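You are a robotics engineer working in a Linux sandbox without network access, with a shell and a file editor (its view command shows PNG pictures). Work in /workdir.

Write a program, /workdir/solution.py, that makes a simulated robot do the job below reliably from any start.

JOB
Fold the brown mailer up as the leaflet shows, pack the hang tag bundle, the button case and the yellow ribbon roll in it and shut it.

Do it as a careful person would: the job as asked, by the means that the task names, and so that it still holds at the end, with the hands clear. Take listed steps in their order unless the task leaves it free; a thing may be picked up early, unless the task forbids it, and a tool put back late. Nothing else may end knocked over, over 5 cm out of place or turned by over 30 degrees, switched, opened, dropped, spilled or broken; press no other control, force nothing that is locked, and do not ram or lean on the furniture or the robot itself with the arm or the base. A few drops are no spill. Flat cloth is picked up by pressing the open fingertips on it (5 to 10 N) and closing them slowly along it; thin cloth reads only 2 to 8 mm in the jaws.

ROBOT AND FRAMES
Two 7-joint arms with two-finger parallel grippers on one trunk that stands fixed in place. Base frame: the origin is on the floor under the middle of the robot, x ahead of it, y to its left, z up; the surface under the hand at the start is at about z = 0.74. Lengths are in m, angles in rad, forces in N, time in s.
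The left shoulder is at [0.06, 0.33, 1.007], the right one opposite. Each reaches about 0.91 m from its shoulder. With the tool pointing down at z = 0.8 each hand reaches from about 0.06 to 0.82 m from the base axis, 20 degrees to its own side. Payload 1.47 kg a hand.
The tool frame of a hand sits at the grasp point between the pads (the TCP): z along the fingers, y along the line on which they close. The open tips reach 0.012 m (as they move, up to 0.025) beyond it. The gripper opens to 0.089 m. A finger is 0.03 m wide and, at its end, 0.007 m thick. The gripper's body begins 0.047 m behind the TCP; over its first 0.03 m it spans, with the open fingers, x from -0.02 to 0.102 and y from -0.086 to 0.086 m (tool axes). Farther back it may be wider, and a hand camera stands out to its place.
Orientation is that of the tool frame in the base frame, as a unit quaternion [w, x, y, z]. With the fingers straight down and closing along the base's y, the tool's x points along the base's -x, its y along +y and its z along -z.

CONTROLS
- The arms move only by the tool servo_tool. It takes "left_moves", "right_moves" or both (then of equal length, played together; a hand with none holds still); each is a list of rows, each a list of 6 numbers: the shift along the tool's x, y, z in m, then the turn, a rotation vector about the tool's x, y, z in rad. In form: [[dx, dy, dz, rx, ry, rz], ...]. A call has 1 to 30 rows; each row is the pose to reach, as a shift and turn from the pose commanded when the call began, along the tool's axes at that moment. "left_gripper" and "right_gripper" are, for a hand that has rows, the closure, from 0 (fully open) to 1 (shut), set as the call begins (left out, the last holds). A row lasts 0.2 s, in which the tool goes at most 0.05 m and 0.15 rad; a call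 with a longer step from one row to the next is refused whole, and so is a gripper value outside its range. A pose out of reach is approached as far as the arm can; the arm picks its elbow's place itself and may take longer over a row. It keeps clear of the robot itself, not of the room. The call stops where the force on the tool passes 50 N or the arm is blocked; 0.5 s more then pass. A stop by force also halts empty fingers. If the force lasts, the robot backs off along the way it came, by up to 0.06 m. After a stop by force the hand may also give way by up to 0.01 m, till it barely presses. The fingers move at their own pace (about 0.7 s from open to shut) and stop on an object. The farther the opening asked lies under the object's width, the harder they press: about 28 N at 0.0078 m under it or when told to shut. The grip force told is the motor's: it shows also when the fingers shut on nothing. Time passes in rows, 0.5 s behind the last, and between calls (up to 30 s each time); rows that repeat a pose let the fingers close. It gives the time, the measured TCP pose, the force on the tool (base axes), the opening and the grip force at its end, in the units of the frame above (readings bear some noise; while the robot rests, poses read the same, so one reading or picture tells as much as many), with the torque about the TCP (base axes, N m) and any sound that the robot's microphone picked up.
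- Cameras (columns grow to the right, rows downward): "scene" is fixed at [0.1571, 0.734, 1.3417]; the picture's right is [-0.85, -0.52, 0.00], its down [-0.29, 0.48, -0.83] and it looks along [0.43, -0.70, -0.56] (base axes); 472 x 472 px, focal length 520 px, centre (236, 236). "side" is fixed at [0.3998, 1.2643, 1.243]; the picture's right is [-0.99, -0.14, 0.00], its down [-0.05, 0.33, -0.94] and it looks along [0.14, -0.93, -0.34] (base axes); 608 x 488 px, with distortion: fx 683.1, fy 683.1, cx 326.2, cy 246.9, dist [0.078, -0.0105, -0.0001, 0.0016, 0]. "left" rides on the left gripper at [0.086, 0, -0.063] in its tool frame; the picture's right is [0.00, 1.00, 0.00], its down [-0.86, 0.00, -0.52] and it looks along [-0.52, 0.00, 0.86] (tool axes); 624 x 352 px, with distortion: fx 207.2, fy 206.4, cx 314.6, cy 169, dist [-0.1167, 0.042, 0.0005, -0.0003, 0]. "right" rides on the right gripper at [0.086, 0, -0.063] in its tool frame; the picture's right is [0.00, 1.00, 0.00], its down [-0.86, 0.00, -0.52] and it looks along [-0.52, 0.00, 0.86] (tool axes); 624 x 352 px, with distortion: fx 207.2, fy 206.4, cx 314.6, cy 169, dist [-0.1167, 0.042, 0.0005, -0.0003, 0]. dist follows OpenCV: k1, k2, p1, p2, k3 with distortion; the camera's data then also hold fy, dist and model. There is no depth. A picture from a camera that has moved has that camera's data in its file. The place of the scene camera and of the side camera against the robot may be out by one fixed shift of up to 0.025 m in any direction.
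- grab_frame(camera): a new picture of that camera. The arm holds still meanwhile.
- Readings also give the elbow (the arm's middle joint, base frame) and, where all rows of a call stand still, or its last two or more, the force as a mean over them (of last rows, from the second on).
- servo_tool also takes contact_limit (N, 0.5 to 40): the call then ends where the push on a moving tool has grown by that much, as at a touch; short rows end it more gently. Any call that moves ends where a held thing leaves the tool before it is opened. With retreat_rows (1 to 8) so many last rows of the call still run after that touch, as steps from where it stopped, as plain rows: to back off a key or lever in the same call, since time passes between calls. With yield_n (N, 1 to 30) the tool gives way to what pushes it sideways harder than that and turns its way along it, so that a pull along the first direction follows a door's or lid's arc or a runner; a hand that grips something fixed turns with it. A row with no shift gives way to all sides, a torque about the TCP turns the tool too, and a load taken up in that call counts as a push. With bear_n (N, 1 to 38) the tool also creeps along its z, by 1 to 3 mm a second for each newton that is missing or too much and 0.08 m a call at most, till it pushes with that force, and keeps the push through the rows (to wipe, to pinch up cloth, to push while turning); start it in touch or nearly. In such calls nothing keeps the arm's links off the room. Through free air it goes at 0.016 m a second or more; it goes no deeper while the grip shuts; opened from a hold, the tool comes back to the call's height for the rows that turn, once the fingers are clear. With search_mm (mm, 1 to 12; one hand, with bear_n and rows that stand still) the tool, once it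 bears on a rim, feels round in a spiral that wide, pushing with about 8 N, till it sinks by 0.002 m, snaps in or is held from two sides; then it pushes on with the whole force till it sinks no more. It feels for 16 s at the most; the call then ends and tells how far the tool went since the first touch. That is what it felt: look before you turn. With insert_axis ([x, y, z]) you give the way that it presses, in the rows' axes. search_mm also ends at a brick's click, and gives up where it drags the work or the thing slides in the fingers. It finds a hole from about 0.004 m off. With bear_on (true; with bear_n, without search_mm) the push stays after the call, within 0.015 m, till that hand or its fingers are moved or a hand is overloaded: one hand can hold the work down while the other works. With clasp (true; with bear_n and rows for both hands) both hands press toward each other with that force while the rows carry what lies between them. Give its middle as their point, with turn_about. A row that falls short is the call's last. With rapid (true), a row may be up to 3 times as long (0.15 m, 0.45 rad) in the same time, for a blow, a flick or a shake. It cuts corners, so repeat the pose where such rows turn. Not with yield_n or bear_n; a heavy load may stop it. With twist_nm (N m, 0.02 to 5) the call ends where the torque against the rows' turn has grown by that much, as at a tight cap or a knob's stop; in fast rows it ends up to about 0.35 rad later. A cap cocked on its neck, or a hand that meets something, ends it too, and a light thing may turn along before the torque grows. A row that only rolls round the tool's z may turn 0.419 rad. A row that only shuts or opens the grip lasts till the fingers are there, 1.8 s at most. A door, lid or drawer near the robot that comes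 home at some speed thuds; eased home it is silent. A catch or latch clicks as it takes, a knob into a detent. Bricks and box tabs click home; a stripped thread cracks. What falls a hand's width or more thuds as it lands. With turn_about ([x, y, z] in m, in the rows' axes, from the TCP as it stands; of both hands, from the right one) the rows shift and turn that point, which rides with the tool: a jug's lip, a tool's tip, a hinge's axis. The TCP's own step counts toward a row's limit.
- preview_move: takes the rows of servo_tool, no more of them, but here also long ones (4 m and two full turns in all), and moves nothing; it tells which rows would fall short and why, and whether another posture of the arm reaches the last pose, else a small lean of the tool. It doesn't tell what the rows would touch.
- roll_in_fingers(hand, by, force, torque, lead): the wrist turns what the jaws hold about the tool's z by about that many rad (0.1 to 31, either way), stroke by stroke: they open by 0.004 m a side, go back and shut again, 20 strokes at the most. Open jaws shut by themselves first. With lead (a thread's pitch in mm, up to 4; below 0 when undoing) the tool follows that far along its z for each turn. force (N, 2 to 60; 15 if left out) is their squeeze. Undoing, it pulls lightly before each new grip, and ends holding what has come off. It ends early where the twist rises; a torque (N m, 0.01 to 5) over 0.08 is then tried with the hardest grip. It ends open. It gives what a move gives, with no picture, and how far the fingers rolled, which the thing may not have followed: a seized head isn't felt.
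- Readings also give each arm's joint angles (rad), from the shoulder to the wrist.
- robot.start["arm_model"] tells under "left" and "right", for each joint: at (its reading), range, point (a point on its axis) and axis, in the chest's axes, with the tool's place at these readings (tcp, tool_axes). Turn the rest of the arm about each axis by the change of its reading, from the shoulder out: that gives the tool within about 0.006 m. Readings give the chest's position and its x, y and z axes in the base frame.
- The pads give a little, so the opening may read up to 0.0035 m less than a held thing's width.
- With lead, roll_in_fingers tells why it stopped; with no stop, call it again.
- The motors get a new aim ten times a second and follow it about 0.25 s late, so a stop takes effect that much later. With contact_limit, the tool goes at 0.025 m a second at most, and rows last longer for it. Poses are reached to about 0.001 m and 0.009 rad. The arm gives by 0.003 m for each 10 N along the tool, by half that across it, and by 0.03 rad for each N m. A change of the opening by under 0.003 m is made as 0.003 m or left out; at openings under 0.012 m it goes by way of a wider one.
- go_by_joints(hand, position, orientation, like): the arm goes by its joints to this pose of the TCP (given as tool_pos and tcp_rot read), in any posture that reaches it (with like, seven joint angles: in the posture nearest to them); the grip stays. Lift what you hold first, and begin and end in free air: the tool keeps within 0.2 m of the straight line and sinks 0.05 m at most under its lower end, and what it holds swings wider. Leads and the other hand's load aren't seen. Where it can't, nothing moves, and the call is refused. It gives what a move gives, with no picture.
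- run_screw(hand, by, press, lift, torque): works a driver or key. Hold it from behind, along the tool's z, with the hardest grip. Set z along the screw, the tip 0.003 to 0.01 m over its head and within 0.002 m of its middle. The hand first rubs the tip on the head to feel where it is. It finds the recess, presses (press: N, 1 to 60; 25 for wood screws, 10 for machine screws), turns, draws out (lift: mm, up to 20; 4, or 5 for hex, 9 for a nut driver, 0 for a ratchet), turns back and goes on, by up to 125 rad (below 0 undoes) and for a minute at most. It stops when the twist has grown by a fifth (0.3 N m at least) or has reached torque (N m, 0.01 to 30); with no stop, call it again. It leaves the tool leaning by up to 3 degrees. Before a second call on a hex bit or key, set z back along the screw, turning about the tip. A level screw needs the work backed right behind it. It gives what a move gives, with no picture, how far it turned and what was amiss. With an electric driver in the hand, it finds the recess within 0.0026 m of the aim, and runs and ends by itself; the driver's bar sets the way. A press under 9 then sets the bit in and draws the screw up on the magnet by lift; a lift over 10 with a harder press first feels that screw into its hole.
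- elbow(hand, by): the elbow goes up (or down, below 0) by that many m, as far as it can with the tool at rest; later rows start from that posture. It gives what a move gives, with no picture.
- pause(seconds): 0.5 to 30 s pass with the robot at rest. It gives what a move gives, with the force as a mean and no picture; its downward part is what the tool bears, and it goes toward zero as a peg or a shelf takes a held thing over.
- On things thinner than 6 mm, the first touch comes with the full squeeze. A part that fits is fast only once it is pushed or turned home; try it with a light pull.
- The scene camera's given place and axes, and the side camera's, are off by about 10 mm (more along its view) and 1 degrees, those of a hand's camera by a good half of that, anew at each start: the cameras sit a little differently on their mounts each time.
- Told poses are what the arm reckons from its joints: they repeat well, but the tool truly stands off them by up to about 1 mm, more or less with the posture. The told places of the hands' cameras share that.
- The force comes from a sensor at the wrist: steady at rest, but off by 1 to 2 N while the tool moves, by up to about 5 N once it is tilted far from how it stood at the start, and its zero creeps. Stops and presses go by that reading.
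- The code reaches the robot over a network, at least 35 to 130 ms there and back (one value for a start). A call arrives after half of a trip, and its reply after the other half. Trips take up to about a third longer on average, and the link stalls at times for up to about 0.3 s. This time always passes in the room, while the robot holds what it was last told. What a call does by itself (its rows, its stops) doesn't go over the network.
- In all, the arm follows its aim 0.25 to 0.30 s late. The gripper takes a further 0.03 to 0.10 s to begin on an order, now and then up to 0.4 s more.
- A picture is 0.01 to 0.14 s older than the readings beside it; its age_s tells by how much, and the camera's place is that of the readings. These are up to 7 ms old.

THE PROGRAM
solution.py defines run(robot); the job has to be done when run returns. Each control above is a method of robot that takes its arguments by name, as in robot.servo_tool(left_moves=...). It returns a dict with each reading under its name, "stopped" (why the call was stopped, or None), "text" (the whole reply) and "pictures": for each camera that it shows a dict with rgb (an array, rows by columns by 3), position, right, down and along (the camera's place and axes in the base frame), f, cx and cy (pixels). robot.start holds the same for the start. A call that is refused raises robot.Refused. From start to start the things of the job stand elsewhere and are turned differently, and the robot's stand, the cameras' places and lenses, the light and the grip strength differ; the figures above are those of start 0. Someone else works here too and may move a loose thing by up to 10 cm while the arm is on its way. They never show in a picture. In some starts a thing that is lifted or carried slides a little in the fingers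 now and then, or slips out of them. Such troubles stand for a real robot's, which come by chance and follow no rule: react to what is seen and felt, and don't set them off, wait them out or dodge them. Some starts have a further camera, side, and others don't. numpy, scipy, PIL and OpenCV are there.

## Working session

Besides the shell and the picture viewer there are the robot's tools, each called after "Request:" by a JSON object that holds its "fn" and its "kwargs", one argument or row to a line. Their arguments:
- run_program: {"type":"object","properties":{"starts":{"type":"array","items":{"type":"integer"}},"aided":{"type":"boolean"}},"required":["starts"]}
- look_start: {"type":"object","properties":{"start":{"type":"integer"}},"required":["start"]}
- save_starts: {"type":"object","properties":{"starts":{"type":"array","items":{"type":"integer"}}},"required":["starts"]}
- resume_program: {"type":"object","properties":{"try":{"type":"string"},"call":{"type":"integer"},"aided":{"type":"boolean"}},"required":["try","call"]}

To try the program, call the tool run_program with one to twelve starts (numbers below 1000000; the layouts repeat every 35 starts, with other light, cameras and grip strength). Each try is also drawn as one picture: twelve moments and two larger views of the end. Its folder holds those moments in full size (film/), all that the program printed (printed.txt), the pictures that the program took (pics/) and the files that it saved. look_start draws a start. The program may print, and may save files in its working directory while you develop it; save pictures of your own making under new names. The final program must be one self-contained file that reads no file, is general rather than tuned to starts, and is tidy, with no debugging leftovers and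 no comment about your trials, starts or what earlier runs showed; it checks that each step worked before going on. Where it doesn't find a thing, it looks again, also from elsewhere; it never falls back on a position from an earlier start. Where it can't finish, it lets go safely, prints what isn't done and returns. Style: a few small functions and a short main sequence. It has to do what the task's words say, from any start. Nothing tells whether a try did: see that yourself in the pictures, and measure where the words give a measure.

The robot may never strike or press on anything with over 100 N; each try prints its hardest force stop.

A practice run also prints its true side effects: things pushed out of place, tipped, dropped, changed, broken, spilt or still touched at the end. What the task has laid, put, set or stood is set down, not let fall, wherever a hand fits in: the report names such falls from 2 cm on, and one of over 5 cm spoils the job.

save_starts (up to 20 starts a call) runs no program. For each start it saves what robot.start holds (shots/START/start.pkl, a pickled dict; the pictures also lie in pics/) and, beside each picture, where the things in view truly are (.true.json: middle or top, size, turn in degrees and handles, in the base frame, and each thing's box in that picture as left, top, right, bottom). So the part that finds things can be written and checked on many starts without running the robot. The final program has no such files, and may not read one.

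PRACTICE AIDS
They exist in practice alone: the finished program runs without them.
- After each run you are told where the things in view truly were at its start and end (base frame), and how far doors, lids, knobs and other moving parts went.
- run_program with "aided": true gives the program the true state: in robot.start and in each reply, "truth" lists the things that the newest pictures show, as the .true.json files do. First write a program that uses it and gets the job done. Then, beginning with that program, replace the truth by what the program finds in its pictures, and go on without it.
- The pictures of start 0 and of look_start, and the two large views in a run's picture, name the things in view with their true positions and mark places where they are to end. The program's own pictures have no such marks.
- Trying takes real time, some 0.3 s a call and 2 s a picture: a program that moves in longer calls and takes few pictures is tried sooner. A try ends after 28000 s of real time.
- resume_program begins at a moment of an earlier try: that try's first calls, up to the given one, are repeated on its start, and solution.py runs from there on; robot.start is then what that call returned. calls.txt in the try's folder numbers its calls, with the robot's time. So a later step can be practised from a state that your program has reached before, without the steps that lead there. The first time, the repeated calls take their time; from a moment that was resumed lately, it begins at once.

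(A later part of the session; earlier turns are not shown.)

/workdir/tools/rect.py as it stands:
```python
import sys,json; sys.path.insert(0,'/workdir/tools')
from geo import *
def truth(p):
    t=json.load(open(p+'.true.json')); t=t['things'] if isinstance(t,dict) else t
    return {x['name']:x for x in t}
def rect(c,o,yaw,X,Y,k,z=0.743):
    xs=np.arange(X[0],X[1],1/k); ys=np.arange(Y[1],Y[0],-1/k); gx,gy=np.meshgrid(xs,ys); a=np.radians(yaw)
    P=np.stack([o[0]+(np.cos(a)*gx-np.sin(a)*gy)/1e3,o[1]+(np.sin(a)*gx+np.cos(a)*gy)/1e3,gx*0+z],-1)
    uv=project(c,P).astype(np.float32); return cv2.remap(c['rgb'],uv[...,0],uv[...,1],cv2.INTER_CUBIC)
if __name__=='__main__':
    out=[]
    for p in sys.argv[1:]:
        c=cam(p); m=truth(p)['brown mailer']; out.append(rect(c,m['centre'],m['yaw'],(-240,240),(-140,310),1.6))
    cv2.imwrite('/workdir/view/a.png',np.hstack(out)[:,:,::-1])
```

Request:
{"fn": "run_program", "kwargs": {
  "starts": [0,1,2,3,4,5],
  "aided": true
}}

```text
start 0: the program ran to its end; ended at 60 s after 25 calls; force stops 0; side effects: none; picture: runs/055_start0/film.png
truly, at the start (base frame, m): brown mailer middle [0.51, 0.151, 0.741], turned -113.0 degrees; hang tag bundle middle [0.571, -0.22, 0.748], turned 61.0 degrees; brown mailer inside top [0.514, 0.15, 0.743], turned -113.0 degrees; button case middle [0.631, 0.47, 0.748], turned 97.0 degrees; yellow ribbon roll middle [0.761, -0.196, 0.748], turned -1.0 degrees; brown mailer front wall middle [0.427, 0.187, 0.741], turned to 0.0 degrees (shut 90.0, open 0.0); brown mailer left front ear middle [0.474, 0.293, 0.741], turned to -0.0 degrees (shut 90.0, open 0.0); brown mailer right front ear middle [0.382, 0.08, 0.741], turned to -0.0 degrees (shut 90.0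, open 0.0); brown mailer right inner wall middle [0.433, -0.027, 0.741], turned to 0.0 degrees (shut 90.0, open 0.0); brown mailer left outer wall middle [0.559, 0.266, 0.741], turned to -0.0 degrees (shut 90.0, open 0.0); brown mailer right wall top middle [0.447, 0.005, 0.741], turned to 0.0 degrees (shut 90.0, open 0.0); brown mailer right outer wall middle [0.46, 0.037, 0.741], turned to -0.0 degrees (shut 90.0, open 0.0); brown mailer left wall top middle [0.573, 0.298, 0.741], turned to 0.0 degrees (shut 90.0, open 0.0); brown mailer back wall middle [0.593, 0.116, 0.741], turned to -0.0 degrees (shut 90.0, open 0.0); brown mailer right back ear middle [0.546, 0.01, 0.741], turned to 0.0 degrees (shut 90.0, open 0.0); brown mailer left inner wall middle [0.587, 0.33, 0.741], turned to 0.0 degrees (shut 90.0, open 0.0)
truly, at the end (base frame, m): brown mailer middle [0.51, 0.151, 0.741], turned -113.0 degrees; hang tag bundle middle [0.571, -0.22, 0.748], turned 61.0 degrees; brown mailer inside top [0.514, 0.15, 0.743], turned -113.0 degrees; button case middle [0.631, 0.47, 0.748], turned 97.0 degrees; yellow ribbon roll middle [0.761, -0.196, 0.748], turned -1.0 degrees; brown mailer back wall middle [0.593, 0.116, 0.741], turned to -0.0 degrees (shut 90.0, open 0.0); brown mailer right back ear middle [0.546, 0.01, 0.741], turned to 0.0 degrees (shut 90.0, open 0.0); brown mailer right inner wall middle [0.433, -0.027, 0.741], turned to 0.0 degrees (shut 90.0, open 0.0); brown mailer right outer wall middle [0.46, 0.037, 0.741], turned to -0.0 degrees (shut 90.0, open 0.0); brown mailer right wall top middle [0.447, 0.005, 0.741], turned to 0.0 degrees (shut 90.0, open 0.0); brown mailer right lid wing middle [0.634, -0.016, 0.741], turned to 0.0 degrees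 (shut 90.0, open 0.0); brown mailer front wall middle [0.427, 0.187, 0.741], turned to 0.0 degrees (shut 90.0, open 0.0); brown mailer right front ear middle [0.382, 0.08, 0.741], turned to -0.0 degrees (shut 90.0, open 0.0); brown mailer lid middle [0.675, 0.081, 0.741], turned to -0.0 degrees (shut 90.0, open 0.0); brown mailer left outer wall middle [0.559, 0.266, 0.741], turned to -0.0 degrees (shut 90.0, open 0.0); brown mailer left back ear middle [0.638, 0.223, 0.741], turned to 0.0 degrees (shut 90.0, open 0.0)
truly, parts that move: brown mailer front wall turns from 90 (shut) to 0 (open) degrees: 0 at the start, 0 to 0 on the way, 0 at the end; brown mailer left front ear turns from 90 (shut) to 0 (open) degrees: -0 at the start, -0 to -0 on the way, -0 at the end; brown mailer right front ear turns from 90 (shut) to 0 (open) degrees: -0 at the start, -0 to -0 on the way, -0 at the end; brown mailer right inner wall turns from 90 (shut) to 0 (open) degrees: 0 at the start, 0 to 0 on the way, 0 at the end; brown mailer left outer wall turns from 90 (shut) to 0 (open) degrees: -0 at the start, -0 to -0 on the way, -0 at the end; brown mailer right wall top turns from 90 (shut) to 0 (open) degrees: 0 at the start, 0 to 0 on the way, 0 at the end; brown mailer right outer wall turns from 90 (shut) to 0 (open) degrees: -0 at the start, -0 to -0 on the way, -0 at the end; brown mailer left wall top turns from 90 (shut) to 0 (open) degrees: 0 at the start, 0 to 0 on the way, 0 at the end
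--- 0 480 5 0
  #12 TROUBLE a move was cut short: out of reach
--- 0 505 0 40
  #13 TROUBLE a move was cut short: out of reach
  #25 TROUBLE a move was cut short: out of reach

start 1: the program ran to its end; ended at 112 s after 47 calls; force stops 0; side effects: none; picture: runs/055_start1/film.png
truly, at the start (base frame, m): brown mailer middle [0.49, 0.096, 0.741], turned -88.0 degrees; hang tag bundle middle [0.676, -0.1, 0.748], turned -88.0 degrees; brown mailer inside top [0.494, 0.096, 0.743], turned -88.0 degrees; button case middle [0.618, 0.485, 0.748], turned 126.0 degrees; yellow ribbon roll middle [0.568, -0.155, 0.748], turned 45.0 degrees; brown mailer right inner wall middle [0.496, -0.098, 0.741], turned to 0.0 degrees (shut 90.0, open 0.0); brown mailer right wall top middle [0.495, -0.064, 0.741], turned to 0.0 degrees (shut 90.0, open 0.0); brown mailer left front ear middle [0.397, 0.209, 0.741], turned to -0.0 degrees (shut 90.0, open 0.0); brown mailer right outer wall middle [0.494, -0.029, 0.741], turned to -0.0 degrees (shut 90.0, open 0.0); brown mailer right front ear middle [0.404, -0.023, 0.741], turned to -0.0 degrees (shut 90.0, open 0.0); brown mailer left outer wall middle [0.486, 0.221, 0.741], turned to -0.0 degrees (shut 90.0, open 0.0); brown mailer left wall top middle [0.485, 0.255, 0.741], turned to 0.0 degrees (shut 90.0, open 0.0); brown mailer left inner wall middle [0.484, 0.29, 0.741], turned to 0.0 degrees (shut 90.0, open 0.0); brown mailer front wall middle [0.4, 0.093, 0.741], turned to 0.0 degrees (shut 90.0, open 0.0); brown mailer right back ear middle [0.582, -0.018, 0.741], turned to 0.0 degrees (shut 90.0, open 0.0); brown mailer left back ear middle [0.576, 0.214, 0.741], turned to 0.0 degrees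 (shut 90.0, open 0.0)
truly, at the end (base frame, m): brown mailer middle [0.49, 0.096, 0.741], turned -88.0 degrees; hang tag bundle middle [0.676, -0.1, 0.748], turned -88.0 degrees; brown mailer inside top [0.494, 0.096, 0.743], turned -88.0 degrees; button case middle [0.618, 0.485, 0.748], turned 126.0 degrees; yellow ribbon roll middle [0.568, -0.155, 0.748], turned 45.0 degrees; brown mailer right inner wall middle [0.496, -0.098, 0.741], turned to 0.0 degrees (shut 90.0, open 0.0); brown mailer right wall top middle [0.495, -0.064, 0.741], turned to 0.0 degrees (shut 90.0, open 0.0); brown mailer left outer wall middle [0.486, 0.221, 0.741], turned to -0.0 degrees (shut 90.0, open 0.0); brown mailer left back ear middle [0.576, 0.214, 0.741], turned to 0.0 degrees (shut 90.0, open 0.0); brown mailer right outer wall middle [0.494, -0.029, 0.741], turned to -0.0 degrees (shut 90.0, open 0.0); brown mailer left wall top middle [0.485, 0.255, 0.741], turned to 0.0 degrees (shut 90.0, open 0.0); brown mailer back wall middle [0.581, 0.098, 0.741], turned to -0.0 degrees (shut 90.0, open 0.0); brown mailer left front ear middle [0.397, 0.209, 0.741], turned to -0.0 degrees (shut 90.0, open 0.0); brown mailer right back ear middle [0.582, -0.018, 0.741], turned to 0.0 degrees (shut 90.0, open 0.0); brown mailer left inner wall middle [0.484, 0.29, 0.741], turned to 0.0 degrees (shut 90.0, open 0.0); brown mailer front wall middle [0.4, 0.093, 0.741], turned to 0.0 degrees (shut 90.0, open 0.0)
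truly, parts that move: brown mailer right inner wall turns from 90 (shut) to 0 (open) degrees: 0 at the start, 0 to 0 on the way, 0 at the end; brown mailer right wall top turns from 90 (shut) to 0 (open) degrees: 0 at the start, 0 to 0 on the way, 0 at the end; brown mailer left front ear turns from 90 (shut) to 0 (open) degrees: -0 at the start, -0 to -0 on the way, -0 at the end; brown mailer right outer wall turns from 90 (shut) to 0 (open) degrees: -0 at the start, -0 to -0 on the way, -0 at the end; brown mailer right front ear turns from 90 (shut) to 0 (open) degrees: -0 at the start, -0 to -0 on the way, -0 at the end; brown mailer left outer wall turns from 90 (shut) to 0 (open) degrees: -0 at the start, -0 to -0 on the way, -0 at the end; brown mailer left wall top turns from 90 (shut) to 0 (open) degrees: 0 at the start, 0 to 0 on the way, 0 at the end; brown mailer left inner wall turns from 90 (shut) to 0 (open) degrees: 0 at the start, 0 to 0 on the way, 0 at the end
--- -0.05 480 5 0
OK
--- -0.05 505 0 40
OK

start 2: the program ran to its end; ended at 86 s after 36 calls; force stops 0; side effects: none; picture: runs/055_start2/film.png
truly, at the start (base frame, m): brown mailer middle [0.513, 0.078, 0.741], turned -83.0 degrees; hang tag bundle middle [0.548, -0.255, 0.748], turned -27.0 degrees; brown mailer inside top [0.517, 0.079, 0.743], turned -83.0 degrees; button case middle [0.53, 0.43, 0.748], turned -118.0 degrees; yellow ribbon roll middle [0.661, -0.155, 0.748], turned -120.0 degrees; brown mailer left front ear middle [0.409, 0.182, 0.741], turned to -0.0 degrees (shut 90.0, open 0.0); brown mailer left outer wall middle [0.497, 0.202, 0.741], turned to -0.0 degrees (shut 90.0, open 0.0); brown mailer left wall top middle [0.492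, 0.237, 0.741], turned to 0.0 degrees (shut 90.0, open 0.0); brown mailer left inner wall middle [0.488, 0.271, 0.741], turned to 0.0 degrees (shut 90.0, open 0.0); brown mailer front wall middle [0.423, 0.067, 0.741], turned to -0.0 degrees (shut 90.0, open 0.0); brown mailer right front ear middle [0.439, -0.048, 0.741], turned to -0.0 degrees (shut 90.0, open 0.0); brown mailer right inner wall middle [0.538, -0.114, 0.741], turned to 0.0 degrees (shut 90.0, open 0.0); brown mailer right wall top middle [0.533, -0.08, 0.741], turned to 0.0 degrees (shut 90.0, open 0.0); brown mailer left back ear middle [0.586, 0.205, 0.741], turned to 0.0 degrees (shut 90.0, open 0.0); brown mailer right outer wall middle [0.529, -0.046, 0.741], turned to -0.0 degrees (shut 90.0, open 0.0); brown mailer back wall middle [0.603, 0.09, 0.741], turned to -0.0 degrees (shut 90.0, open 0.0)
truly, at the end (base frame, m): brown mailer middle [0.513, 0.078, 0.741], turned -83.0 degrees; hang tag bundle middle [0.548, -0.255, 0.748], turned -27.0 degrees; brown mailer inside top [0.517, 0.079, 0.743], turned -83.0 degrees; button case middle [0.53, 0.43, 0.748], turned -118.0 degrees; yellow ribbon roll middle [0.661, -0.155, 0.748], turned -120.0 degrees; brown mailer right outer wall middle [0.529, -0.046, 0.741], turned to -0.0 degrees (shut 90.0, open 0.0); brown mailer right wall top middle [0.533, -0.08, 0.741], turned to 0.0 degrees (shut 90.0, open 0.0); brown mailer right inner wall middle [0.538, -0.114, 0.741], turned to 0.0 degrees (shut 90.0, open 0.0); brown mailer back wall middle [0.603, 0.09, 0.741], turned to -0.0 degrees (shut 90.0, open 0.0); brown mailer right front ear middle [0.439, -0.048, 0.741], turned to -0.0 degrees (shut 90.0, open 0.0); brown mailer right back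 ear middle [0.616, -0.025, 0.741], turned to 0.0 degrees (shut 90.0, open 0.0); brown mailer left outer wall middle [0.497, 0.202, 0.741], turned to -0.0 degrees (shut 90.0, open 0.0); brown mailer front wall middle [0.423, 0.067, 0.741], turned to -0.0 degrees (shut 90.0, open 0.0); brown mailer left back ear middle [0.586, 0.205, 0.741], turned to 0.0 degrees (shut 90.0, open 0.0); brown mailer left wall top middle [0.492, 0.237, 0.741], turned to 0.0 degrees (shut 90.0, open 0.0); brown mailer left front ear middle [0.409, 0.182, 0.741], turned to -0.0 degrees (shut 90.0, open 0.0)
truly, parts that move: brown mailer left front ear turns from 90 (shut) to 0 (open) degrees: -0 at the start, -0 to -0 on the way, -0 at the end; brown mailer left outer wall turns from 90 (shut) to 0 (open) degrees: -0 at the start, -0 to -0 on the way, -0 at the end; brown mailer left wall top turns from 90 (shut) to 0 (open) degrees: 0 at the start, 0 to 0 on the way, 0 at the end; brown mailer left inner wall turns from 90 (shut) to 0 (open) degrees: 0 at the start, 0 to 0 on the way, 0 at the end; brown mailer front wall turns from 90 (shut) to 0 (open) degrees: -0 at the start, -0 to -0 on the way, -0 at the end; brown mailer right front ear turns from 90 (shut) to 0 (open) degrees: -0 at the start, -0 to -0 on the way, -0 at the end; brown mailer right inner wall turns from 90 (shut) to 0 (open) degrees: 0 at the start, 0 to 0 on the way, 0 at the end; brown mailer right wall top turns from 90 (shut) to 0 (open) degrees: 0 at the start, 0 to 0 on the way, 0 at the end
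--- -0.12 480 5 0
OK
--- -0.12 505 0 40
  #36 TROUBLE a move was cut short: out of reach

start 3: the program ran to its end; ended at 64 s after 26 calls; force stops 0; side effects: none; picture: runs/055_start3/film.png
truly, at the start (base frame, m): brown mailer middle [0.559, 0.109, 0.741], turned -100.0 degrees; hang tag bundle middle [0.578, -0.218, 0.748], turned 174.0 degrees; brown mailer inside top [0.563, 0.108, 0.743], turned -100.0 degrees; button case middle [0.608, 0.411, 0.748], turned -22.0 degrees; yellow ribbon roll middle [0.672, -0.165, 0.748], turned -113.0 degrees; brown mailer left front ear middle [0.491, 0.239, 0.741], turned to -0.0 degrees (shut 90.0, open 0.0); brown mailer left wall top middle [0.587, 0.266, 0.741], turned to 0.0 degrees (shut 90.0, open 0.0); brown mailer left inner wall middle [0.593, 0.3, 0.741], turned to 0.0 degrees (shut 90.0, open 0.0); brown mailer left outer wall middle [0.58, 0.232, 0.741], turned to -0.0 degrees (shut 90.0, open 0.0); brown mailer right front ear middle [0.451, 0.01, 0.741], turned to -0.0 degrees (shut 90.0, open 0.0); brown mailer right inner wall middle [0.525, -0.082, 0.741], turned to 0.0 degrees (shut 90.0, open 0.0); brown mailer front wall middle [0.47, 0.125, 0.741], turned to -0.0 degrees (shut 90.0, open 0.0); brown mailer right wall top middle [0.531, -0.049, 0.741], turned to 0.0 degrees (shut 90.0, open 0.0); brown mailer right outer wall middle [0.537, -0.014, 0.741], turned to -0.0 degrees (shut 90.0, open 0.0); brown mailer left back ear middle [0.667, 0.208, 0.741], turned to 0.0 degrees (shut 90.0, open 0.0); brown mailer right back ear middle [0.626, -0.021, 0.741], turned to 0.0 degrees (shut 90.0, open 0.0)
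truly, at the end (base frame, m): brown mailer middle [0.559, 0.109, 0.741], turned -100.0 degrees; hang tag bundle middle [0.578, -0.218, 0.748], turned 174.0 degrees; brown mailer inside top [0.563, 0.108, 0.743], turned -100.0 degrees; button case middle [0.608, 0.411, 0.748], turned -22.0 degrees; yellow ribbon roll middle [0.672, -0.165, 0.748], turned -113.0 degrees; brown mailer right wall top middle [0.531, -0.049, 0.741], turned to 0.0 degrees (shut 90.0, open 0.0); brown mailer right inner wall middle [0.525, -0.082, 0.741], turned to 0.0 degrees (shut 90.0, open 0.0); brown mailer right outer wall middle [0.537, -0.014, 0.741], turned to -0.0 degrees (shut 90.0, open 0.0); brown mailer front wall middle [0.47, 0.125, 0.741], turned to -0.0 degrees (shut 90.0, open 0.0); brown mailer right front ear middle [0.451, 0.01, 0.741], turned to -0.0 degrees (shut 90.0, open 0.0); brown mailer right back ear middle [0.626, -0.021, 0.741], turned to 0.0 degrees (shut 90.0, open 0.0); brown mailer left front ear middle [0.491, 0.239, 0.741], turned to -0.0 degrees (shut 90.0, open 0.0); brown mailer back wall middle [0.648, 0.093, 0.741], turned to -0.0 degrees (shut 90.0, open 0.0); brown mailer left outer wall middle [0.58, 0.232, 0.741], turned to -0.0 degrees (shut 90.0, open 0.0); brown mailer left wall top middle [0.587, 0.266, 0.741], turned to 0.0 degrees (shut 90.0, open 0.0); brown mailer left back ear middle [0.667, 0.208, 0.741], turned to 0.0 degrees (shut 90.0, open 0.0)
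truly, parts that move: brown mailer left front ear turns from 90 (shut) to 0 (open) degrees: -0 at the start, -0 to -0 on the way, -0 at the end; brown mailer left wall top turns from 90 (shut) to 0 (open) degrees: 0 at the start, 0 to 0 on the way, 0 at the end; brown mailer left inner wall turns from 90 (shut) to 0 (open) degrees: 0 at the start, 0 to 0 on the way, 0 at the end; brown mailer left outer wall turns from 90 (shut) to 0 (open) degrees: -0 at the start, -0 to -0 on the way, -0 at the end; brown mailer right front ear turns from 90 (shut) to 0 (open) degrees: -0 at the start, -0 to -0 on the way, -0 at the end; brown mailer right inner wall turns from 90 (shut) to 0 (open) degrees: 0 at the start, 0 to 0 on the way, 0 at the end; brown mailer front wall turns from 90 (shut) to 0 (open) degrees: -0 at the start, -0 to -0 on the way, -0 at the end; brown mailer right wall top turns from 90 (shut) to 0 (open) degrees: 0 at the start, 0 to 0 on the way, 0 at the end
--- 0 550 3 0
  #12 TROUBLE a move was cut short: out of reach
--- 0 520 3 0
  #13 TROUBLE a move was cut short: out of reach
  #26 TROUBLE a move was cut short: out of reach

start 4: the program ran to its end; ended at 112 s after 48 calls; force stops 0; side effects: none; picture: runs/055_start4/film.png
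truly, at the start (base frame, m): brown mailer middle [0.474, 0.161, 0.741], turned -133.0 degrees; hang tag bundle middle [0.558, -0.152, 0.748], turned 52.0 degrees; brown mailer inside top [0.477, 0.158, 0.743], turned -133.0 degrees; button case middle [0.545, 0.435, 0.748], turned 47.0 degrees; yellow ribbon roll middle [0.555, -0.26, 0.748], turned -37.0 degrees; brown mailer right lid wing middle [0.533, -0.039, 0.741], turned to 0.0 degrees (shut 90.0, open 0.0); brown mailer right back ear middle [0.459, 0.015, 0.741], turned to 0.0 degrees (shut 90.0, open 0.0); brown mailer right inner wall middle [0.341, 0.019, 0.741], turned to 0.0 degrees (shut 90.0, open 0.0); brown mailer right wall top middle [0.365, 0.044, 0.741], turned to 0.0 degrees (shut 90.0, open 0.0); brown mailer right outer wall middle [0.388, 0.07, 0.741], turned to -0.0 degrees (shut 90.0, open 0.0); brown mailer front wall middle [0.408, 0.222, 0.741], turned to 0.0 degrees (shut 90.0, open 0.0); brown mailer lid middle [0.605, 0.038, 0.741], turned to -0.0 degrees (shut 90.0, open 0.0); brown mailer left front ear middle [0.489, 0.306, 0.741], turned to -0.0 degrees (shut 90.0, open 0.0); brown mailer tuck flap middle [0.667, -0.021, 0.741], turned to -0.0 degrees (shut 90.0, open 0.0); brown mailer back wall middle [0.54, 0.099, 0.741], turned to -0.0 degrees (shut 90.0, open 0.0); brown mailer right front ear middle [0.329, 0.137, 0.741], turned to -0.0 degrees (shut 90.0, open 0.0)
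truly, at the end (base frame, m): brown mailer middle [0.474, 0.161, 0.741], turned -133.0 degrees; hang tag bundle middle [0.558, -0.152, 0.748], turned 52.0 degrees; brown mailer inside top [0.477, 0.158, 0.743], turned -133.0 degrees; button case middle [0.545, 0.435, 0.748], turned 47.0 degrees; yellow ribbon roll middle [0.555, -0.26, 0.748], turned -37.0 degrees; brown mailer back wall middle [0.54, 0.099, 0.741], turned to -0.0 degrees (shut 90.0, open 0.0); brown mailer right lid wing middle [0.533, -0.039, 0.741], turned to 0.0 degrees (shut 90.0, open 0.0); brown mailer left outer wall middle [0.56, 0.252, 0.741], turned to -0.0 degrees (shut 90.0, open 0.0); brown mailer left back ear middle [0.619, 0.184, 0.741], turned to 0.0 degrees (shut 90.0, open 0.0); brown mailer front wall middle [0.408, 0.222, 0.741], turned to 0.0 degrees (shut 90.0, open 0.0); brown mailer left wall top middle [0.583, 0.277, 0.741], turned to 0.0 degrees (shut 90.0, open 0.0); brown mailer right back ear middle [0.459, 0.015, 0.741], turned to 0.0 degrees (shut 90.0, open 0.0); brown mailer left front ear middle [0.489, 0.306, 0.741], turned to -0.0 degrees (shut 90.0, open 0.0); brown mailer lid middle [0.605, 0.038, 0.741], turned to -0.0 degrees (shut 90.0, open 0.0); brown mailer right outer wall middle [0.388, 0.07, 0.741], turned to -0.0 degrees (shut 90.0, open 0.0); brown mailer left inner wall middle [0.607, 0.302, 0.741], turned to 0.0 degrees (shut 90.0, open 0.0)
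truly, parts that move: brown mailer right lid wing turns from 90 (shut) to 0 (open) degrees: 0 at the start, 0 to 0 on the way, 0 at the end; brown mailer right back ear turns from 90 (shut) to 0 (open) degrees: 0 at the start, 0 to 0 on the way, 0 at the end; brown mailer right inner wall turns from 90 (shut) to 0 (open) degrees: 0 at the start, 0 to 0 on the way, 0 at the end; brown mailer right wall top turns from 90 (shut) to 0 (open) degrees: 0 at the start, 0 to 0 on the way, 0 at the end; brown mailer right outer wall turns from 90 (shut) to 0 (open) degrees: -0 at the start, -0 to -0 on the way, -0 at the end; brown mailer front wall turns from 90 (shut) to 0 (open) degrees: 0 at the start, 0 to 0 on the way, 0 at the end; brown mailer lid turns from 90 (shut) to 0 (open) degrees: -0 at the start, -0 to -0 on the way, -0 at the end; brown mailer left front ear turns from 90 (shut) to 0 (open) degrees: -0 at the start, -0 to -0 on the way, -0 at the end
--- -0.05 550 3 0
OK
--- -0.05 520 3 0
OK

start 5: the program ran to its end; ended at 113 s after 48 calls; force stops 0; side effects: none; picture: runs/055_start5/film.png
truly, at the start (base frame, m): brown mailer middle [0.388, 0.055, 0.741], turned -60.0 degrees; hang tag bundle middle [0.538, -0.254, 0.748], turned -176.0 degrees; brown mailer inside top [0.392, 0.057, 0.743], turned -60.0 degrees; button case middle [0.613, 0.405, 0.748], turned -99.0 degrees; yellow ribbon roll middle [0.595, -0.146, 0.748], turned -99.0 degrees; brown mailer right inner wall middle [0.486, -0.113, 0.741], turned to 0.0 degrees (shut 90.0, open 0.0); brown mailer left lid wing middle [0.491, 0.237, 0.741], turned to 0.0 degrees (shut 90.0, open 0.0); brown mailer right wall top middle [0.469, -0.083, 0.741], turned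 to 0.0 degrees (shut 90.0, open 0.0); brown mailer lid middle [0.543, 0.145, 0.741], turned to -0.0 degrees (shut 90.0, open 0.0); brown mailer left back ear middle [0.407, 0.2, 0.741], turned to 0.0 degrees (shut 90.0, open 0.0); brown mailer right outer wall middle [0.451, -0.053, 0.741], turned to -0.0 degrees (shut 90.0, open 0.0); brown mailer back wall middle [0.467, 0.101, 0.741], turned to -0.0 degrees (shut 90.0, open 0.0); brown mailer right front ear middle [0.37, -0.09, 0.741], turned to -0.0 degrees (shut 90.0, open 0.0); brown mailer tuck flap middle [0.617, 0.188, 0.741], turned to -0.0 degrees (shut 90.0, open 0.0); brown mailer right back ear middle [0.524, -0.001, 0.741], turned to 0.0 degrees (shut 90.0, open 0.0); brown mailer left outer wall middle [0.325, 0.163, 0.741], turned to -0.0 degrees (shut 90.0, open 0.0)
truly, at the end (base frame, m): brown mailer middle [0.388, 0.055, 0.741], turned -60.0 degrees; hang tag bundle middle [0.538, -0.254, 0.748], turned -176.0 degrees; brown mailer inside top [0.392, 0.057, 0.743], turned -60.0 degrees; button case middle [0.613, 0.405, 0.748], turned -99.0 degrees; yellow ribbon roll middle [0.595, -0.146, 0.748], turned -99.0 degrees; brown mailer lid middle [0.543, 0.145, 0.741], turned to -0.0 degrees (shut 90.0, open 0.0); brown mailer right inner wall middle [0.486, -0.113, 0.741], turned to 0.0 degrees (shut 90.0, open 0.0); brown mailer right wall top middle [0.469, -0.083, 0.741], turned to 0.0 degrees (shut 90.0, open 0.0); brown mailer left lid wing middle [0.491, 0.237, 0.741], turned to 0.0 degrees (shut 90.0, open 0.0); brown mailer back wall middle [0.467, 0.101, 0.741], turned to -0.0 degrees (shut 90.0, open 0.0); brown mailer right outer wall middle [0.451, -0.053, 0.741], turned to -0.0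 degrees (shut 90.0, open 0.0); brown mailer tuck flap middle [0.617, 0.188, 0.741], turned to -0.0 degrees (shut 90.0, open 0.0); brown mailer right back ear middle [0.524, -0.001, 0.741], turned to 0.0 degrees (shut 90.0, open 0.0); brown mailer left back ear middle [0.407, 0.2, 0.741], turned to 0.0 degrees (shut 90.0, open 0.0); brown mailer right lid wing middle [0.597, 0.054, 0.741], turned to 0.0 degrees (shut 90.0, open 0.0); brown mailer right front ear middle [0.37, -0.09, 0.741], turned to -0.0 degrees (shut 90.0, open 0.0)
truly, parts that move: brown mailer right inner wall turns from 90 (shut) to 0 (open) degrees: 0 at the start, 0 to 0 on the way, 0 at the end; brown mailer left lid wing turns from 90 (shut) to 0 (open) degrees: 0 at the start, 0 to 0 on the way, 0 at the end; brown mailer right wall top turns from 90 (shut) to 0 (open) degrees: 0 at the start, 0 to 0 on the way, 0 at the end; brown mailer lid turns from 90 (shut) to 0 (open) degrees: -0 at the start, -0 to -0 on the way, -0 at the end; brown mailer left back ear turns from 90 (shut) to 0 (open) degrees: 0 at the start, 0 to 0 on the way, 0 at the end; brown mailer right outer wall turns from 90 (shut) to 0 (open) degrees: -0 at the start, -0 to -0 on the way, -0 at the end; brown mailer back wall turns from 90 (shut) to 0 (open) degrees: -0 at the start, -0 to -0 on the way, -0 at the end; brown mailer right front ear turns from 90 (shut) to 0 (open) degrees: -0 at the start, -0 to -0 on the way, -0 at the end
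--- -0.12 550 3 0
OK
--- -0.12 520 3 0
OK
```

```bash
cd /workdir; for s in 0 1 4 2; do echo "## $s"; grep -v '^#\|swing\|grip' runs/055_start$s/log.txt | cut -c1-230; done
```

```text
## 0
--- 0 480 5 0
back  [ 1.7 -1.4 -1.3  2.1 -0.7  1.2 -1. ] e[141 611 322] [ 1.7 -1.3 -1.3  2.2 -0.7  1.  -1. ] e[ 156 -597  356]
start [ 1.9 -1.4 -1.6  2.2 -1.   0.8 -0.9] e[202 589 307] [ 2.  -1.3 -1.7  2.2 -0.9  0.7 -0.8] e[ 231 -560  348]
a  23 [ 1.8 -1.2 -1.7  2.4 -1.3  0.4 -0.2] e[176 585 367] [ 2.  -0.9 -1.8  2.4 -1.1  0.1 -0.2] e[ 208 -519  443]
a  46 [ 1.8 -0.9 -1.7  2.5 -2.   0.3  0.9] e[174 549 434] [ 2.7 -0.2 -2.4  2.6 -0.5 -0.4  0. ] e[ 162 -337  547]
a  70 [ 1.9 -1.  -1.5  2.6 -2.1  0.8  1.5] e[188 536 439] [ 3.1 -0.3 -2.2  2.5  0.9 -0.6 -0.7] e[ 173 -297  540]
   ! servo_tool None left hand out of reach, approached as far as the arm can: row 6 (row 6: the arm would meet the other arm; short by 0.002 m and 0.052 rad)
  #12 TROUBLE a move was cut short: out of reach
fail  [ 2.1 -0.9 -1.5  2.5 -2.   1.1  1.9] e[220 486 464] [ 3.1 -0.9 -1.9  2.2  1.2 -1.4 -0.9] e[ 309 -300  428]
--- 0 505 0 40
   ! servo_tool None right hand out of reach, approached as far as the arm can: row 1 (row 1: the arm would meet the other arm; short by 0.021 m and 0.0 rad)
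  #13 TROUBLE a move was cut short: out of reach
back  [ 1.1 -0.9 -1.1  2.7 -0.5  0.4 -0.4] e[ 11 537 475] [ 1.2 -0.7 -1.   2.7 -0.3  0.2 -0.5] e[  34 -500  510]
start [ 2.  -0.5 -1.8  2.5 -0.3 -0.1 -0.5] e[176 453 512] [ 2.3 -0.5 -1.9  2.5 -0.1 -0.2 -0.6] e[ 194 -412  520]
a  53 [ 2.3 -0.3 -2.   2.7 -0.1 -0.4 -0.4] e[166 376 542] [ 2.6 -0.3 -2.1  2.6  0.2 -0.4 -0.5] e[ 181 -344  539]
a  66 [ 2.8 -0.2 -2.2  2.6  0.5 -0.5 -0.5] e[160 324 547] [ 3.1 -0.3 -2.3  2.5  0.8 -0.6 -0.6] e[ 176 -300  539]
a  80 [ 3.  -0.3 -2.3  2.5  1.1 -0.7 -0.7] e[184 301 536] [ 3.1 -0.5 -2.1  2.3  1.2 -0.9 -0.9] e[ 235 -299  506]
   ! servo_tool None left hand out of reach, approached as far as the arm can: row 2 (row 2: the arm would meet the other arm; short by 0.003 m and 0.07 rad) right hand out of reach, approached as far as the arm can: row 2 (row 2:
  #25 TROUBLE a move was cut short: out of reach
fail  [ 3.1 -0.3 -2.3  2.5  1.1 -0.7 -0.8] e[192 298 532] [ 3.1 -0.6 -2.1  2.3  1.2 -1.  -1. ] e[ 253 -299  492]
end real 77
## 1
--- -0.05 480 5 0
back  [ 1.7 -1.4 -1.3  2.1 -0.7  1.2 -1. ] e[138 611 327] [ 1.8 -1.5 -1.3  2.1 -0.9  1.2 -0.8] e[ 177 -603  292]
start [ 1.9 -1.4 -1.6  2.2 -0.9  0.8 -0.9] e[202 588 312] [ 2.  -1.6 -1.5  2.2 -1.2  0.9 -0.7] e[ 236 -570  269]
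elbow [ 1.9 -1.6 -1.5  2.2 -1.1  0.9 -0.8] e[204 591 268] [ 2.  -1.7 -1.5  2.2 -1.3  1.  -0.6] e[ 237 -565  223]
a  23 [ 1.8 -1.4 -1.6  2.4 -1.4  0.6 -0.2] e[176 601 305] [ 1.9 -1.6 -1.6  2.4 -1.6  0.8 -0. ] e[ 216 -584  265]
a  46 [ 1.8 -1.3 -1.6  2.5 -2.   0.6  0.7] e[175 595 339] [ 2.  -1.5 -1.6  2.5 -2.1  0.9  0.8] e[ 221 -580  288]
a  70 [ 1.9 -1.3 -1.5  2.6 -2.2  1.   1.4] e[206 573 358] [ 2.1 -1.4 -1.5  2.6 -2.2  1.3  1.4] e[ 261 -546  309]
a  93 [ 2.2 -1.2 -1.4  2.5 -2.1  1.5  1.8] e[263 510 389] [ 2.4 -1.4 -1.4  2.5 -2.2  1.7  1.8] e[ 312 -472  337]
tilt  [ 2.5 -1.  -1.8  2.8 -2.6  1.8  2.3] e[286 444 423] [ 2.6 -1.2 -1.8  2.6 -2.6  1.9  2.2] e[ 326 -415  371]
rel1  [ 2.5 -1.  -1.8  2.8 -2.6  1.8  2.3] e[286 444 423] [ 2.7 -1.2 -1.7  2.8 -2.5  2.1  2.2] e[ 326 -410  375]
rel2  [ 2.5 -1.  -1.8  2.8 -2.6  1.8  2.3] e[287 444 423] [ 2.  -1.5 -1.   2.6 -1.6  1.8  1.4] e[ 226 -573  315]
rel1  [ 2.4 -1.  -1.6  2.9 -2.5  1.9  2.3] e[280 450 428] [ 0.5 -0.  -0.   1.7  0.   1.5  2. ] e[ 103 -308  561]
rel2  [ 1.6 -1.2 -0.9  2.7 -1.5  1.3  1.3] e[105 596 392] [ 0.5 -0.  -0.   1.7  0.   1.5  2. ] e[ 103 -308  561]
OK
--- -0.05 505 0 40
back  [ 1.1 -0.9 -1.1  2.7 -0.5  0.4 -0.4] e[ 11 535 477] [ 1.2 -0.7 -0.9  2.7 -0.3  0.2 -0.5] e[  33 -500  510]
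start [ 2.  -0.5 -1.8  2.5 -0.3 -0.1 -0.5] e[175 453 512] [ 2.3 -0.5 -1.9  2.5 -0.1 -0.2 -0.6] e[ 193 -412  520]
elbow [ 2.  -0.8 -1.8  2.4 -1.5  0.1  0.4] e[190 517 459] [ 2.1 -0.8 -1.9  2.3 -1.6  0.1  0.7] e[ 218 -484  467]
a  53 [ 1.9 -0.8 -1.7  2.4 -2.1  0.3  1.2] e[187 522 455] [ 2.1 -0.8 -1.7  2.4 -2.1  0.4  1.3] e[ 214 -485  469]
a  66 [ 2.  -0.9 -1.6  2.5 -2.1  0.6  1.5] e[192 516 458] [ 2.2 -0.8 -1.6  2.4 -2.1  0.6  1.6] e[ 217 -472  476]
a  80 [ 2.1 -0.8 -1.5  2.5 -2.1  0.9  1.7] e[204 492 471] [ 2.3 -0.7 -1.6  2.4 -2.   0.9  1.8] e[ 226 -443  487]
a  93 [ 2.2 -0.7 -1.6  2.4 -1.9  1.1  1.9] e[221 455 484] [ 2.5 -0.7 -1.7  2.3 -1.9  1.1  2. ] e[ 238 -407  493]
tilt  [ 2.6 -0.6 -1.8  2.7 -2.4  1.5  2.5] e[247 387 492] [ 2.8 -0.7 -1.9  2.5 -2.3  1.6  2.5] e[ 262 -345  485]
rel1  [ 2.6 -0.7 -1.8  2.7 -2.4  1.5  2.5] e[247 387 492] [ 2.7 -0.6 -1.7  2.7 -2.2  1.6  2.5] e[ 235 -348  507]
rel2  [ 2.6 -0.7 -1.8  2.7 -2.4  1.5  2.5] e[247 387 491] [ 1.7 -1.  -1.   2.5 -1.4  1.2  1.4] e[ 134 -550  453]
rel1  [ 2.4 -0.6 -1.6  2.8 -2.3  1.5  2.5] e[216 391 513] [ 0.5  0.1 -0.   1.6  0.   1.5  2. ] e[ 124 -299  556]
rel2  [ 1.4 -1.  -1.   2.6 -1.4  1.   1.2] e[ 73 556 461] [ 0.5  0.1 -0.   1.6  0.   1.5  2. ] e[ 124 -299  556]
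OK
end real 135
## 4
--- -0.05 550 3 0
back  [ 1.9 -1.2 -1.5  1.8 -0.5  1.2 -1.2] e[196 574 370] [ 2.  -1.5 -1.3  1.8 -0.8  1.2 -0.9] e[ 232 -569  308]
start [ 2.1 -1.3 -1.7  1.9 -0.7  0.8 -1.1] e[248 547 344] [ 2.2 -1.5 -1.5  1.9 -1.   1.  -0.8] e[ 277 -534  276]
elbow [ 2.1 -1.5 -1.6  1.9 -0.9  0.9 -0.9] e[251 556 295] [ 2.2 -1.8 -1.4  1.8 -1.2  1.1 -0.7] e[ 278 -527  223]
a  23 [ 2.  -1.3 -1.7  2.2 -1.2  0.5 -0.3] e[218 571 339] [ 2.1 -1.6 -1.6  2.1 -1.5  0.8 -0.1] e[ 250 -559  256]
a  46 [ 2.  -1.  -1.8  2.3 -1.8  0.3  0.7] e[214 531 423] [ 2.1 -1.5 -1.6  2.3 -2.   0.8  0.6] e[ 251 -558  287]
a  70 [ 2.1 -1.  -1.7  2.3 -2.1  0.7  1.4] e[222 518 431] [ 2.2 -1.4 -1.5  2.3 -2.2  1.2  1.2] e[ 277 -530  307]
a  93 [ 2.3 -0.9 -1.6  2.3 -2.   1.1  1.8] e[250 464 453] [ 2.5 -1.4 -1.5  2.3 -2.2  1.6  1.7] e[ 317 -467  330]
tilt  [ 2.5 -0.8 -1.9  2.6 -2.6  1.5  2.4] e[270 418 459] [ 2.6 -1.2 -1.8  2.5 -2.7  1.8  2.1] e[ 324 -437  353]
rel1  [ 2.5 -0.8 -1.9  2.6 -2.6  1.5  2.4] e[270 417 459] [ 2.5 -1.2 -1.7  2.7 -2.7  1.9  2.1] e[ 319 -442  362]
rel2  [ 2.5 -0.8 -1.9  2.6 -2.6  1.5  2.4] e[270 418 459] [ 2.  -1.4 -1.1  2.4 -1.7  1.6  1.3] e[ 227 -563  347]
rel1  [ 2.4 -0.7 -1.7  2.7 -2.5  1.5  2.4] e[243 421 483] [ 0.4  0.2 -0.   1.4  0.   1.5  2. ] e[ 164 -283  542]
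rel2  [ 1.6 -0.9 -1.1  2.5 -1.4  1.   1.2] e[108 546 466] [ 0.4  0.2 -0.   1.4  0.   1.5  2. ] e[ 164 -283  542]
OK
--- -0.05 520 3 0
back  [ 1.8 -1.2 -1.4  1.9 -0.5  1.1 -1.1] e[172 587 368] [ 1.9 -1.5 -1.3  1.9 -0.9  1.2 -0.9] e[ 213 -584  296]
start [ 2.  -1.3 -1.7  2.  -0.7  0.8 -1. ] e[230 560 349] [ 2.1 -1.6 -1.5  2.  -1.1  0.9 -0.8] e[ 261 -550  268]
elbow [ 2.  -1.5 -1.6  2.  -0.9  0.9 -0.9] e[233 570 299] [ 2.2 -1.8 -1.4  2.  -1.3  1.1 -0.7] e[ 263 -541  212]
a  23 [ 1.9 -1.2 -1.7  2.3 -1.2  0.5 -0.3] e[201 577 355] [ 2.  -1.7 -1.6  2.2 -1.6  0.8 -0.1] e[ 235 -570  244]
a  46 [ 2.  -0.9 -1.8  2.3 -1.9  0.3  0.8] e[197 535 434] [ 2.  -1.6 -1.6  2.4 -2.1  0.9  0.7] e[ 238 -569  267]
a  70 [ 2.  -0.9 -1.6  2.4 -2.1  0.7  1.5] e[206 524 439] [ 2.2 -1.5 -1.5  2.4 -2.3  1.3  1.3] e[ 271 -539  290]
a  93 [ 2.2 -0.8 -1.6  2.4 -2.   1.1  1.9] e[237 466 464] [ 2.5 -1.4 -1.5  2.4 -2.2  1.7  1.7] e[ 318 -471  311]
tilt  [ 2.5 -0.7 -1.8  2.6 -2.5  1.5  2.5] e[259 407 474] [ 2.6 -1.3 -1.8  2.6 -2.7  1.9  2.1] e[ 328 -437  341]
rel1  [ 2.5 -0.7 -1.8  2.6 -2.5  1.5  2.5] e[259 407 474] [ 2.6 -1.3 -1.7  2.7 -2.7  2.   2.1] e[ 325 -439  348]
rel2  [ 2.5 -0.7 -1.8  2.6 -2.5  1.5  2.5] e[259 407 474] [ 2.  -1.4 -1.1  2.5 -1.7  1.7  1.4] e[ 226 -569  331]
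rel1  [ 2.4 -0.7 -1.6  2.8 -2.4  1.6  2.5] e[236 412 492] [ 0.4  0.1  0.   1.5 -0.   1.5  2. ] e[ 137 -294  552]
rel2  [ 1.5 -1.  -1.   2.6 -1.4  1.1  1.2] e[ 91 559 454] [ 0.4  0.1  0.   1.5 -0.   1.5  2. ] e[ 137 -294  552]
OK
end real 134
## 2
--- -0.12 480 5 0
back  [ 1.7 -1.5 -1.3  2.1 -0.8  1.2 -1. ] e[143 612 314] [ 1.8 -1.5 -1.3  2.1 -0.9  1.2 -0.8] e[ 176 -603  290]
start [ 1.9 -1.5 -1.6  2.2 -1.   0.9 -0.8] e[203 589 298] [ 2.  -1.6 -1.5  2.2 -1.2  0.9 -0.7] e[ 236 -570  267]
elbow [ 1.9 -1.9 -1.4  2.2 -1.3  1.2 -0.7] e[209 572 179] [ 2.1 -2.  -1.3  2.2 -1.5  1.3 -0.6] e[ 237 -540  153]
a  23 [ 1.8 -1.7 -1.6  2.4 -1.6  0.9 -0.2] e[175 603 235] [ 1.9 -1.8 -1.5  2.4 -1.7  1.  -0. ] e[ 213 -576  201]
a  46 [ 1.8 -1.6 -1.6  2.6 -2.   0.9  0.6] e[175 604 254] [ 2.  -1.7 -1.5  2.5 -2.1  1.   0.7] e[ 221 -579  237]
a  70 [ 1.9 -1.6 -1.5  2.6 -2.3  1.3  1.2] e[215 584 274] [ 2.1 -1.6 -1.5  2.6 -2.3  1.4  1.3] e[ 264 -547  259]
a  93 [ 2.3 -1.5 -1.4  2.6 -2.2  1.7  1.7] e[285 522 303] [ 2.5 -1.6 -1.4  2.5 -2.3  1.8  1.7] e[ 322 -471  281]
tilt  [ 2.4 -1.2 -1.8  2.8 -2.8  1.9  2.1] e[302 479 355] [ 2.6 -1.3 -1.8  2.7 -2.8  2.   2.1] e[ 334 -432  325]
rel1  [ 2.4 -1.2 -1.8  2.8 -2.8  1.9  2.1] e[302 479 355] [ 2.6 -1.3 -1.7  2.8 -2.6  2.1  2.1] e[ 334 -418  342]
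rel2  [ 2.4 -1.2 -1.8  2.8 -2.8  1.9  2.1] e[302 479 355] [ 2.1 -1.6 -1.   2.6 -1.7  1.8  1.4] e[ 234 -569  300]
rel1  [ 2.4 -1.2 -1.7  2.9 -2.6  2.   2.2] e[299 471 376] [ 0.5 -0.  -0.   1.7  0.   1.5  2. ] e[ 103 -308  561]
rel2  [ 1.6 -1.3 -1.   2.7 -1.5  1.4  1.3] e[123 603 367] [ 0.5 -0.  -0.   1.7  0.   1.5  2. ] e[ 103 -308  561]
OK
--- -0.12 505 0 40
back  [ 1.1 -0.9 -1.1  2.7 -0.5  0.4 -0.4] e[ 12 537 476] [ 1.2 -0.7 -0.9  2.7 -0.3  0.2 -0.5] e[  33 -500  510]
start [ 2.  -0.5 -1.8  2.5 -0.3 -0.1 -0.5] e[175 454 512] [ 2.3 -0.5 -1.9  2.5 -0.1 -0.2 -0.6] e[ 194 -412  520]
elbow [ 1.9 -1.1 -1.7  2.4 -1.6  0.4  0.4] e[192 564 396] [ 2.3 -0.5 -1.9  2.5 -0.1 -0.2 -0.6] e[ 194 -412  520]
a  53 [ 1.9 -1.1 -1.6  2.4 -2.1  0.5  1. ] e[190 560 405] [ 2.7 -0.3 -2.1  2.6  0.2 -0.4 -0.5] e[ 178 -342  540]
a  66 [ 1.9 -1.1 -1.6  2.5 -2.2  0.8  1.4] e[201 549 411] [ 3.1 -0.3 -2.3  2.5  0.8 -0.6 -0.6] e[ 177 -300  539]
a  80 [ 2.1 -1.  -1.5  2.5 -2.1  1.   1.6] e[222 522 427] [ 3.1 -0.5 -2.1  2.3  1.2 -0.9 -0.9] e[ 235 -299  506]
   ! servo_tool None right hand out of reach, approached as far as the arm can: row 4 (row 4: the arm would meet the other arm; short by 0.002 m and 0.052 rad)
  #36 TROUBLE a move was cut short: out of reach
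fail  [ 2.3 -1.9 -1.4  2.5 -2.5  1.9  1.4] e[291 503 194] [ 3.1 -0.8 -2.   2.1  1.3 -1.2 -1. ] e[ 289 -300  454]
end real 112
```

```bash
cd /workdir/tools; cat tv.py | head -60; cat ed.py
```

```text
import sys,glob,pickle,time; sys.path.insert(0,'/workdir/tools')
from rect import truth
for f in('1_base','2_model','3_vision'): exec(open(f'/workdir/parts/{f}.py').read())
np.set_printoptions(suppress=True,precision=1,linewidth=200)
def overlay(v,box,rgb):
    im=cv2.resize(rgb[:,:,::-1],None,fx=2,fy=2,interpolation=cv2.INTER_CUBIC); K=cv2.resize(np.uint8(v.known),None,fx=2,fy=2)>0; im[~K]//=2
    d=cv2.resize(v.distance,im.shape[1::-1]); im[(abs(d)<0.3)&K]=(255,0,0)
    P=box.points(); px=v.project(P); on=v.contour(P)
    for p,o in zip(px,on):
        if o: cv2.circle(im,tuple(np.int32(16*(2*p+0.5))),20,(0,0,255),-1,cv2.LINE_AA,4)
    return im
if __name__=='__main__':
  for i in map(int,sys.argv[1:]) if sys.argv[1:] else range(35):
    s=pickle.load(open(f'shots/{i}/start.pkl','rb')); T={}
    for p in glob.glob(f'shots/{i}/pics/*.true.json'): T.update(truth(p[:-10]))
    class R: start=s
    a=Arms(R); M={k:np.zeros(6) for k in HAND}; t0=time.time()
    V=[View(s['pictures'][HAND[k]],a.pose(k),M[k]) for k in HAND]
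    try: e=find_edge(V)
    except Trouble: e=280; print('no edge')
    for v in V: v.find_card(e)
    b=locate(Mailer(e+200,0,0),V,turns=range(0,360,15)); o=overlap(b,V); b2=refine(b,V,mounts=list(M.values())); m=T['brown mailer']
    line=f"{i} e{e:.0f} o{o:.2f} {overlap(b2,V):.3f} d{b2.place[:2]-np.array(m['centre'][:2])*1e3} {wrap(b2.yaw-m['yaw']):.1f} t{time.time()-t0:.1f}"
    for n in THINGS:
        F=[v.find_thing(n,e) for v in V]
        line+=' |'+' '.join('-' if f is None else f"{np.linalg.norm(f[0][:2]-np.array(T[n]['centre'][:2])*1e3):.0f}/{wrap(f[1]-T[n]['yaw'],0,180) if 'rib' not in n else 0:.0f}" for f in F)
    print(line)
    if sys.argv[1:]: cv2.imwrite('view/a.png',np.vstack([overlay(v,b2,cv2.undistort(s['pictures'][HAND[k]]['rgb'],v.lens,s['pictures'][HAND[k]]['dist'])) for v,k in zip(V,HAND)]))
def edit(p,*pairs):
    p='/workdir/parts/'+p
    s=open(p).read()
    for a,b in pairs:
        if isinstance(a,tuple): i=s.index(a[0]); a=s[i:s.index(a[1],i)]
        assert s.count(a)==1,(p,a,s.count(a)); s=s.replace(a,b)
    open(p,'w').write(s)
```

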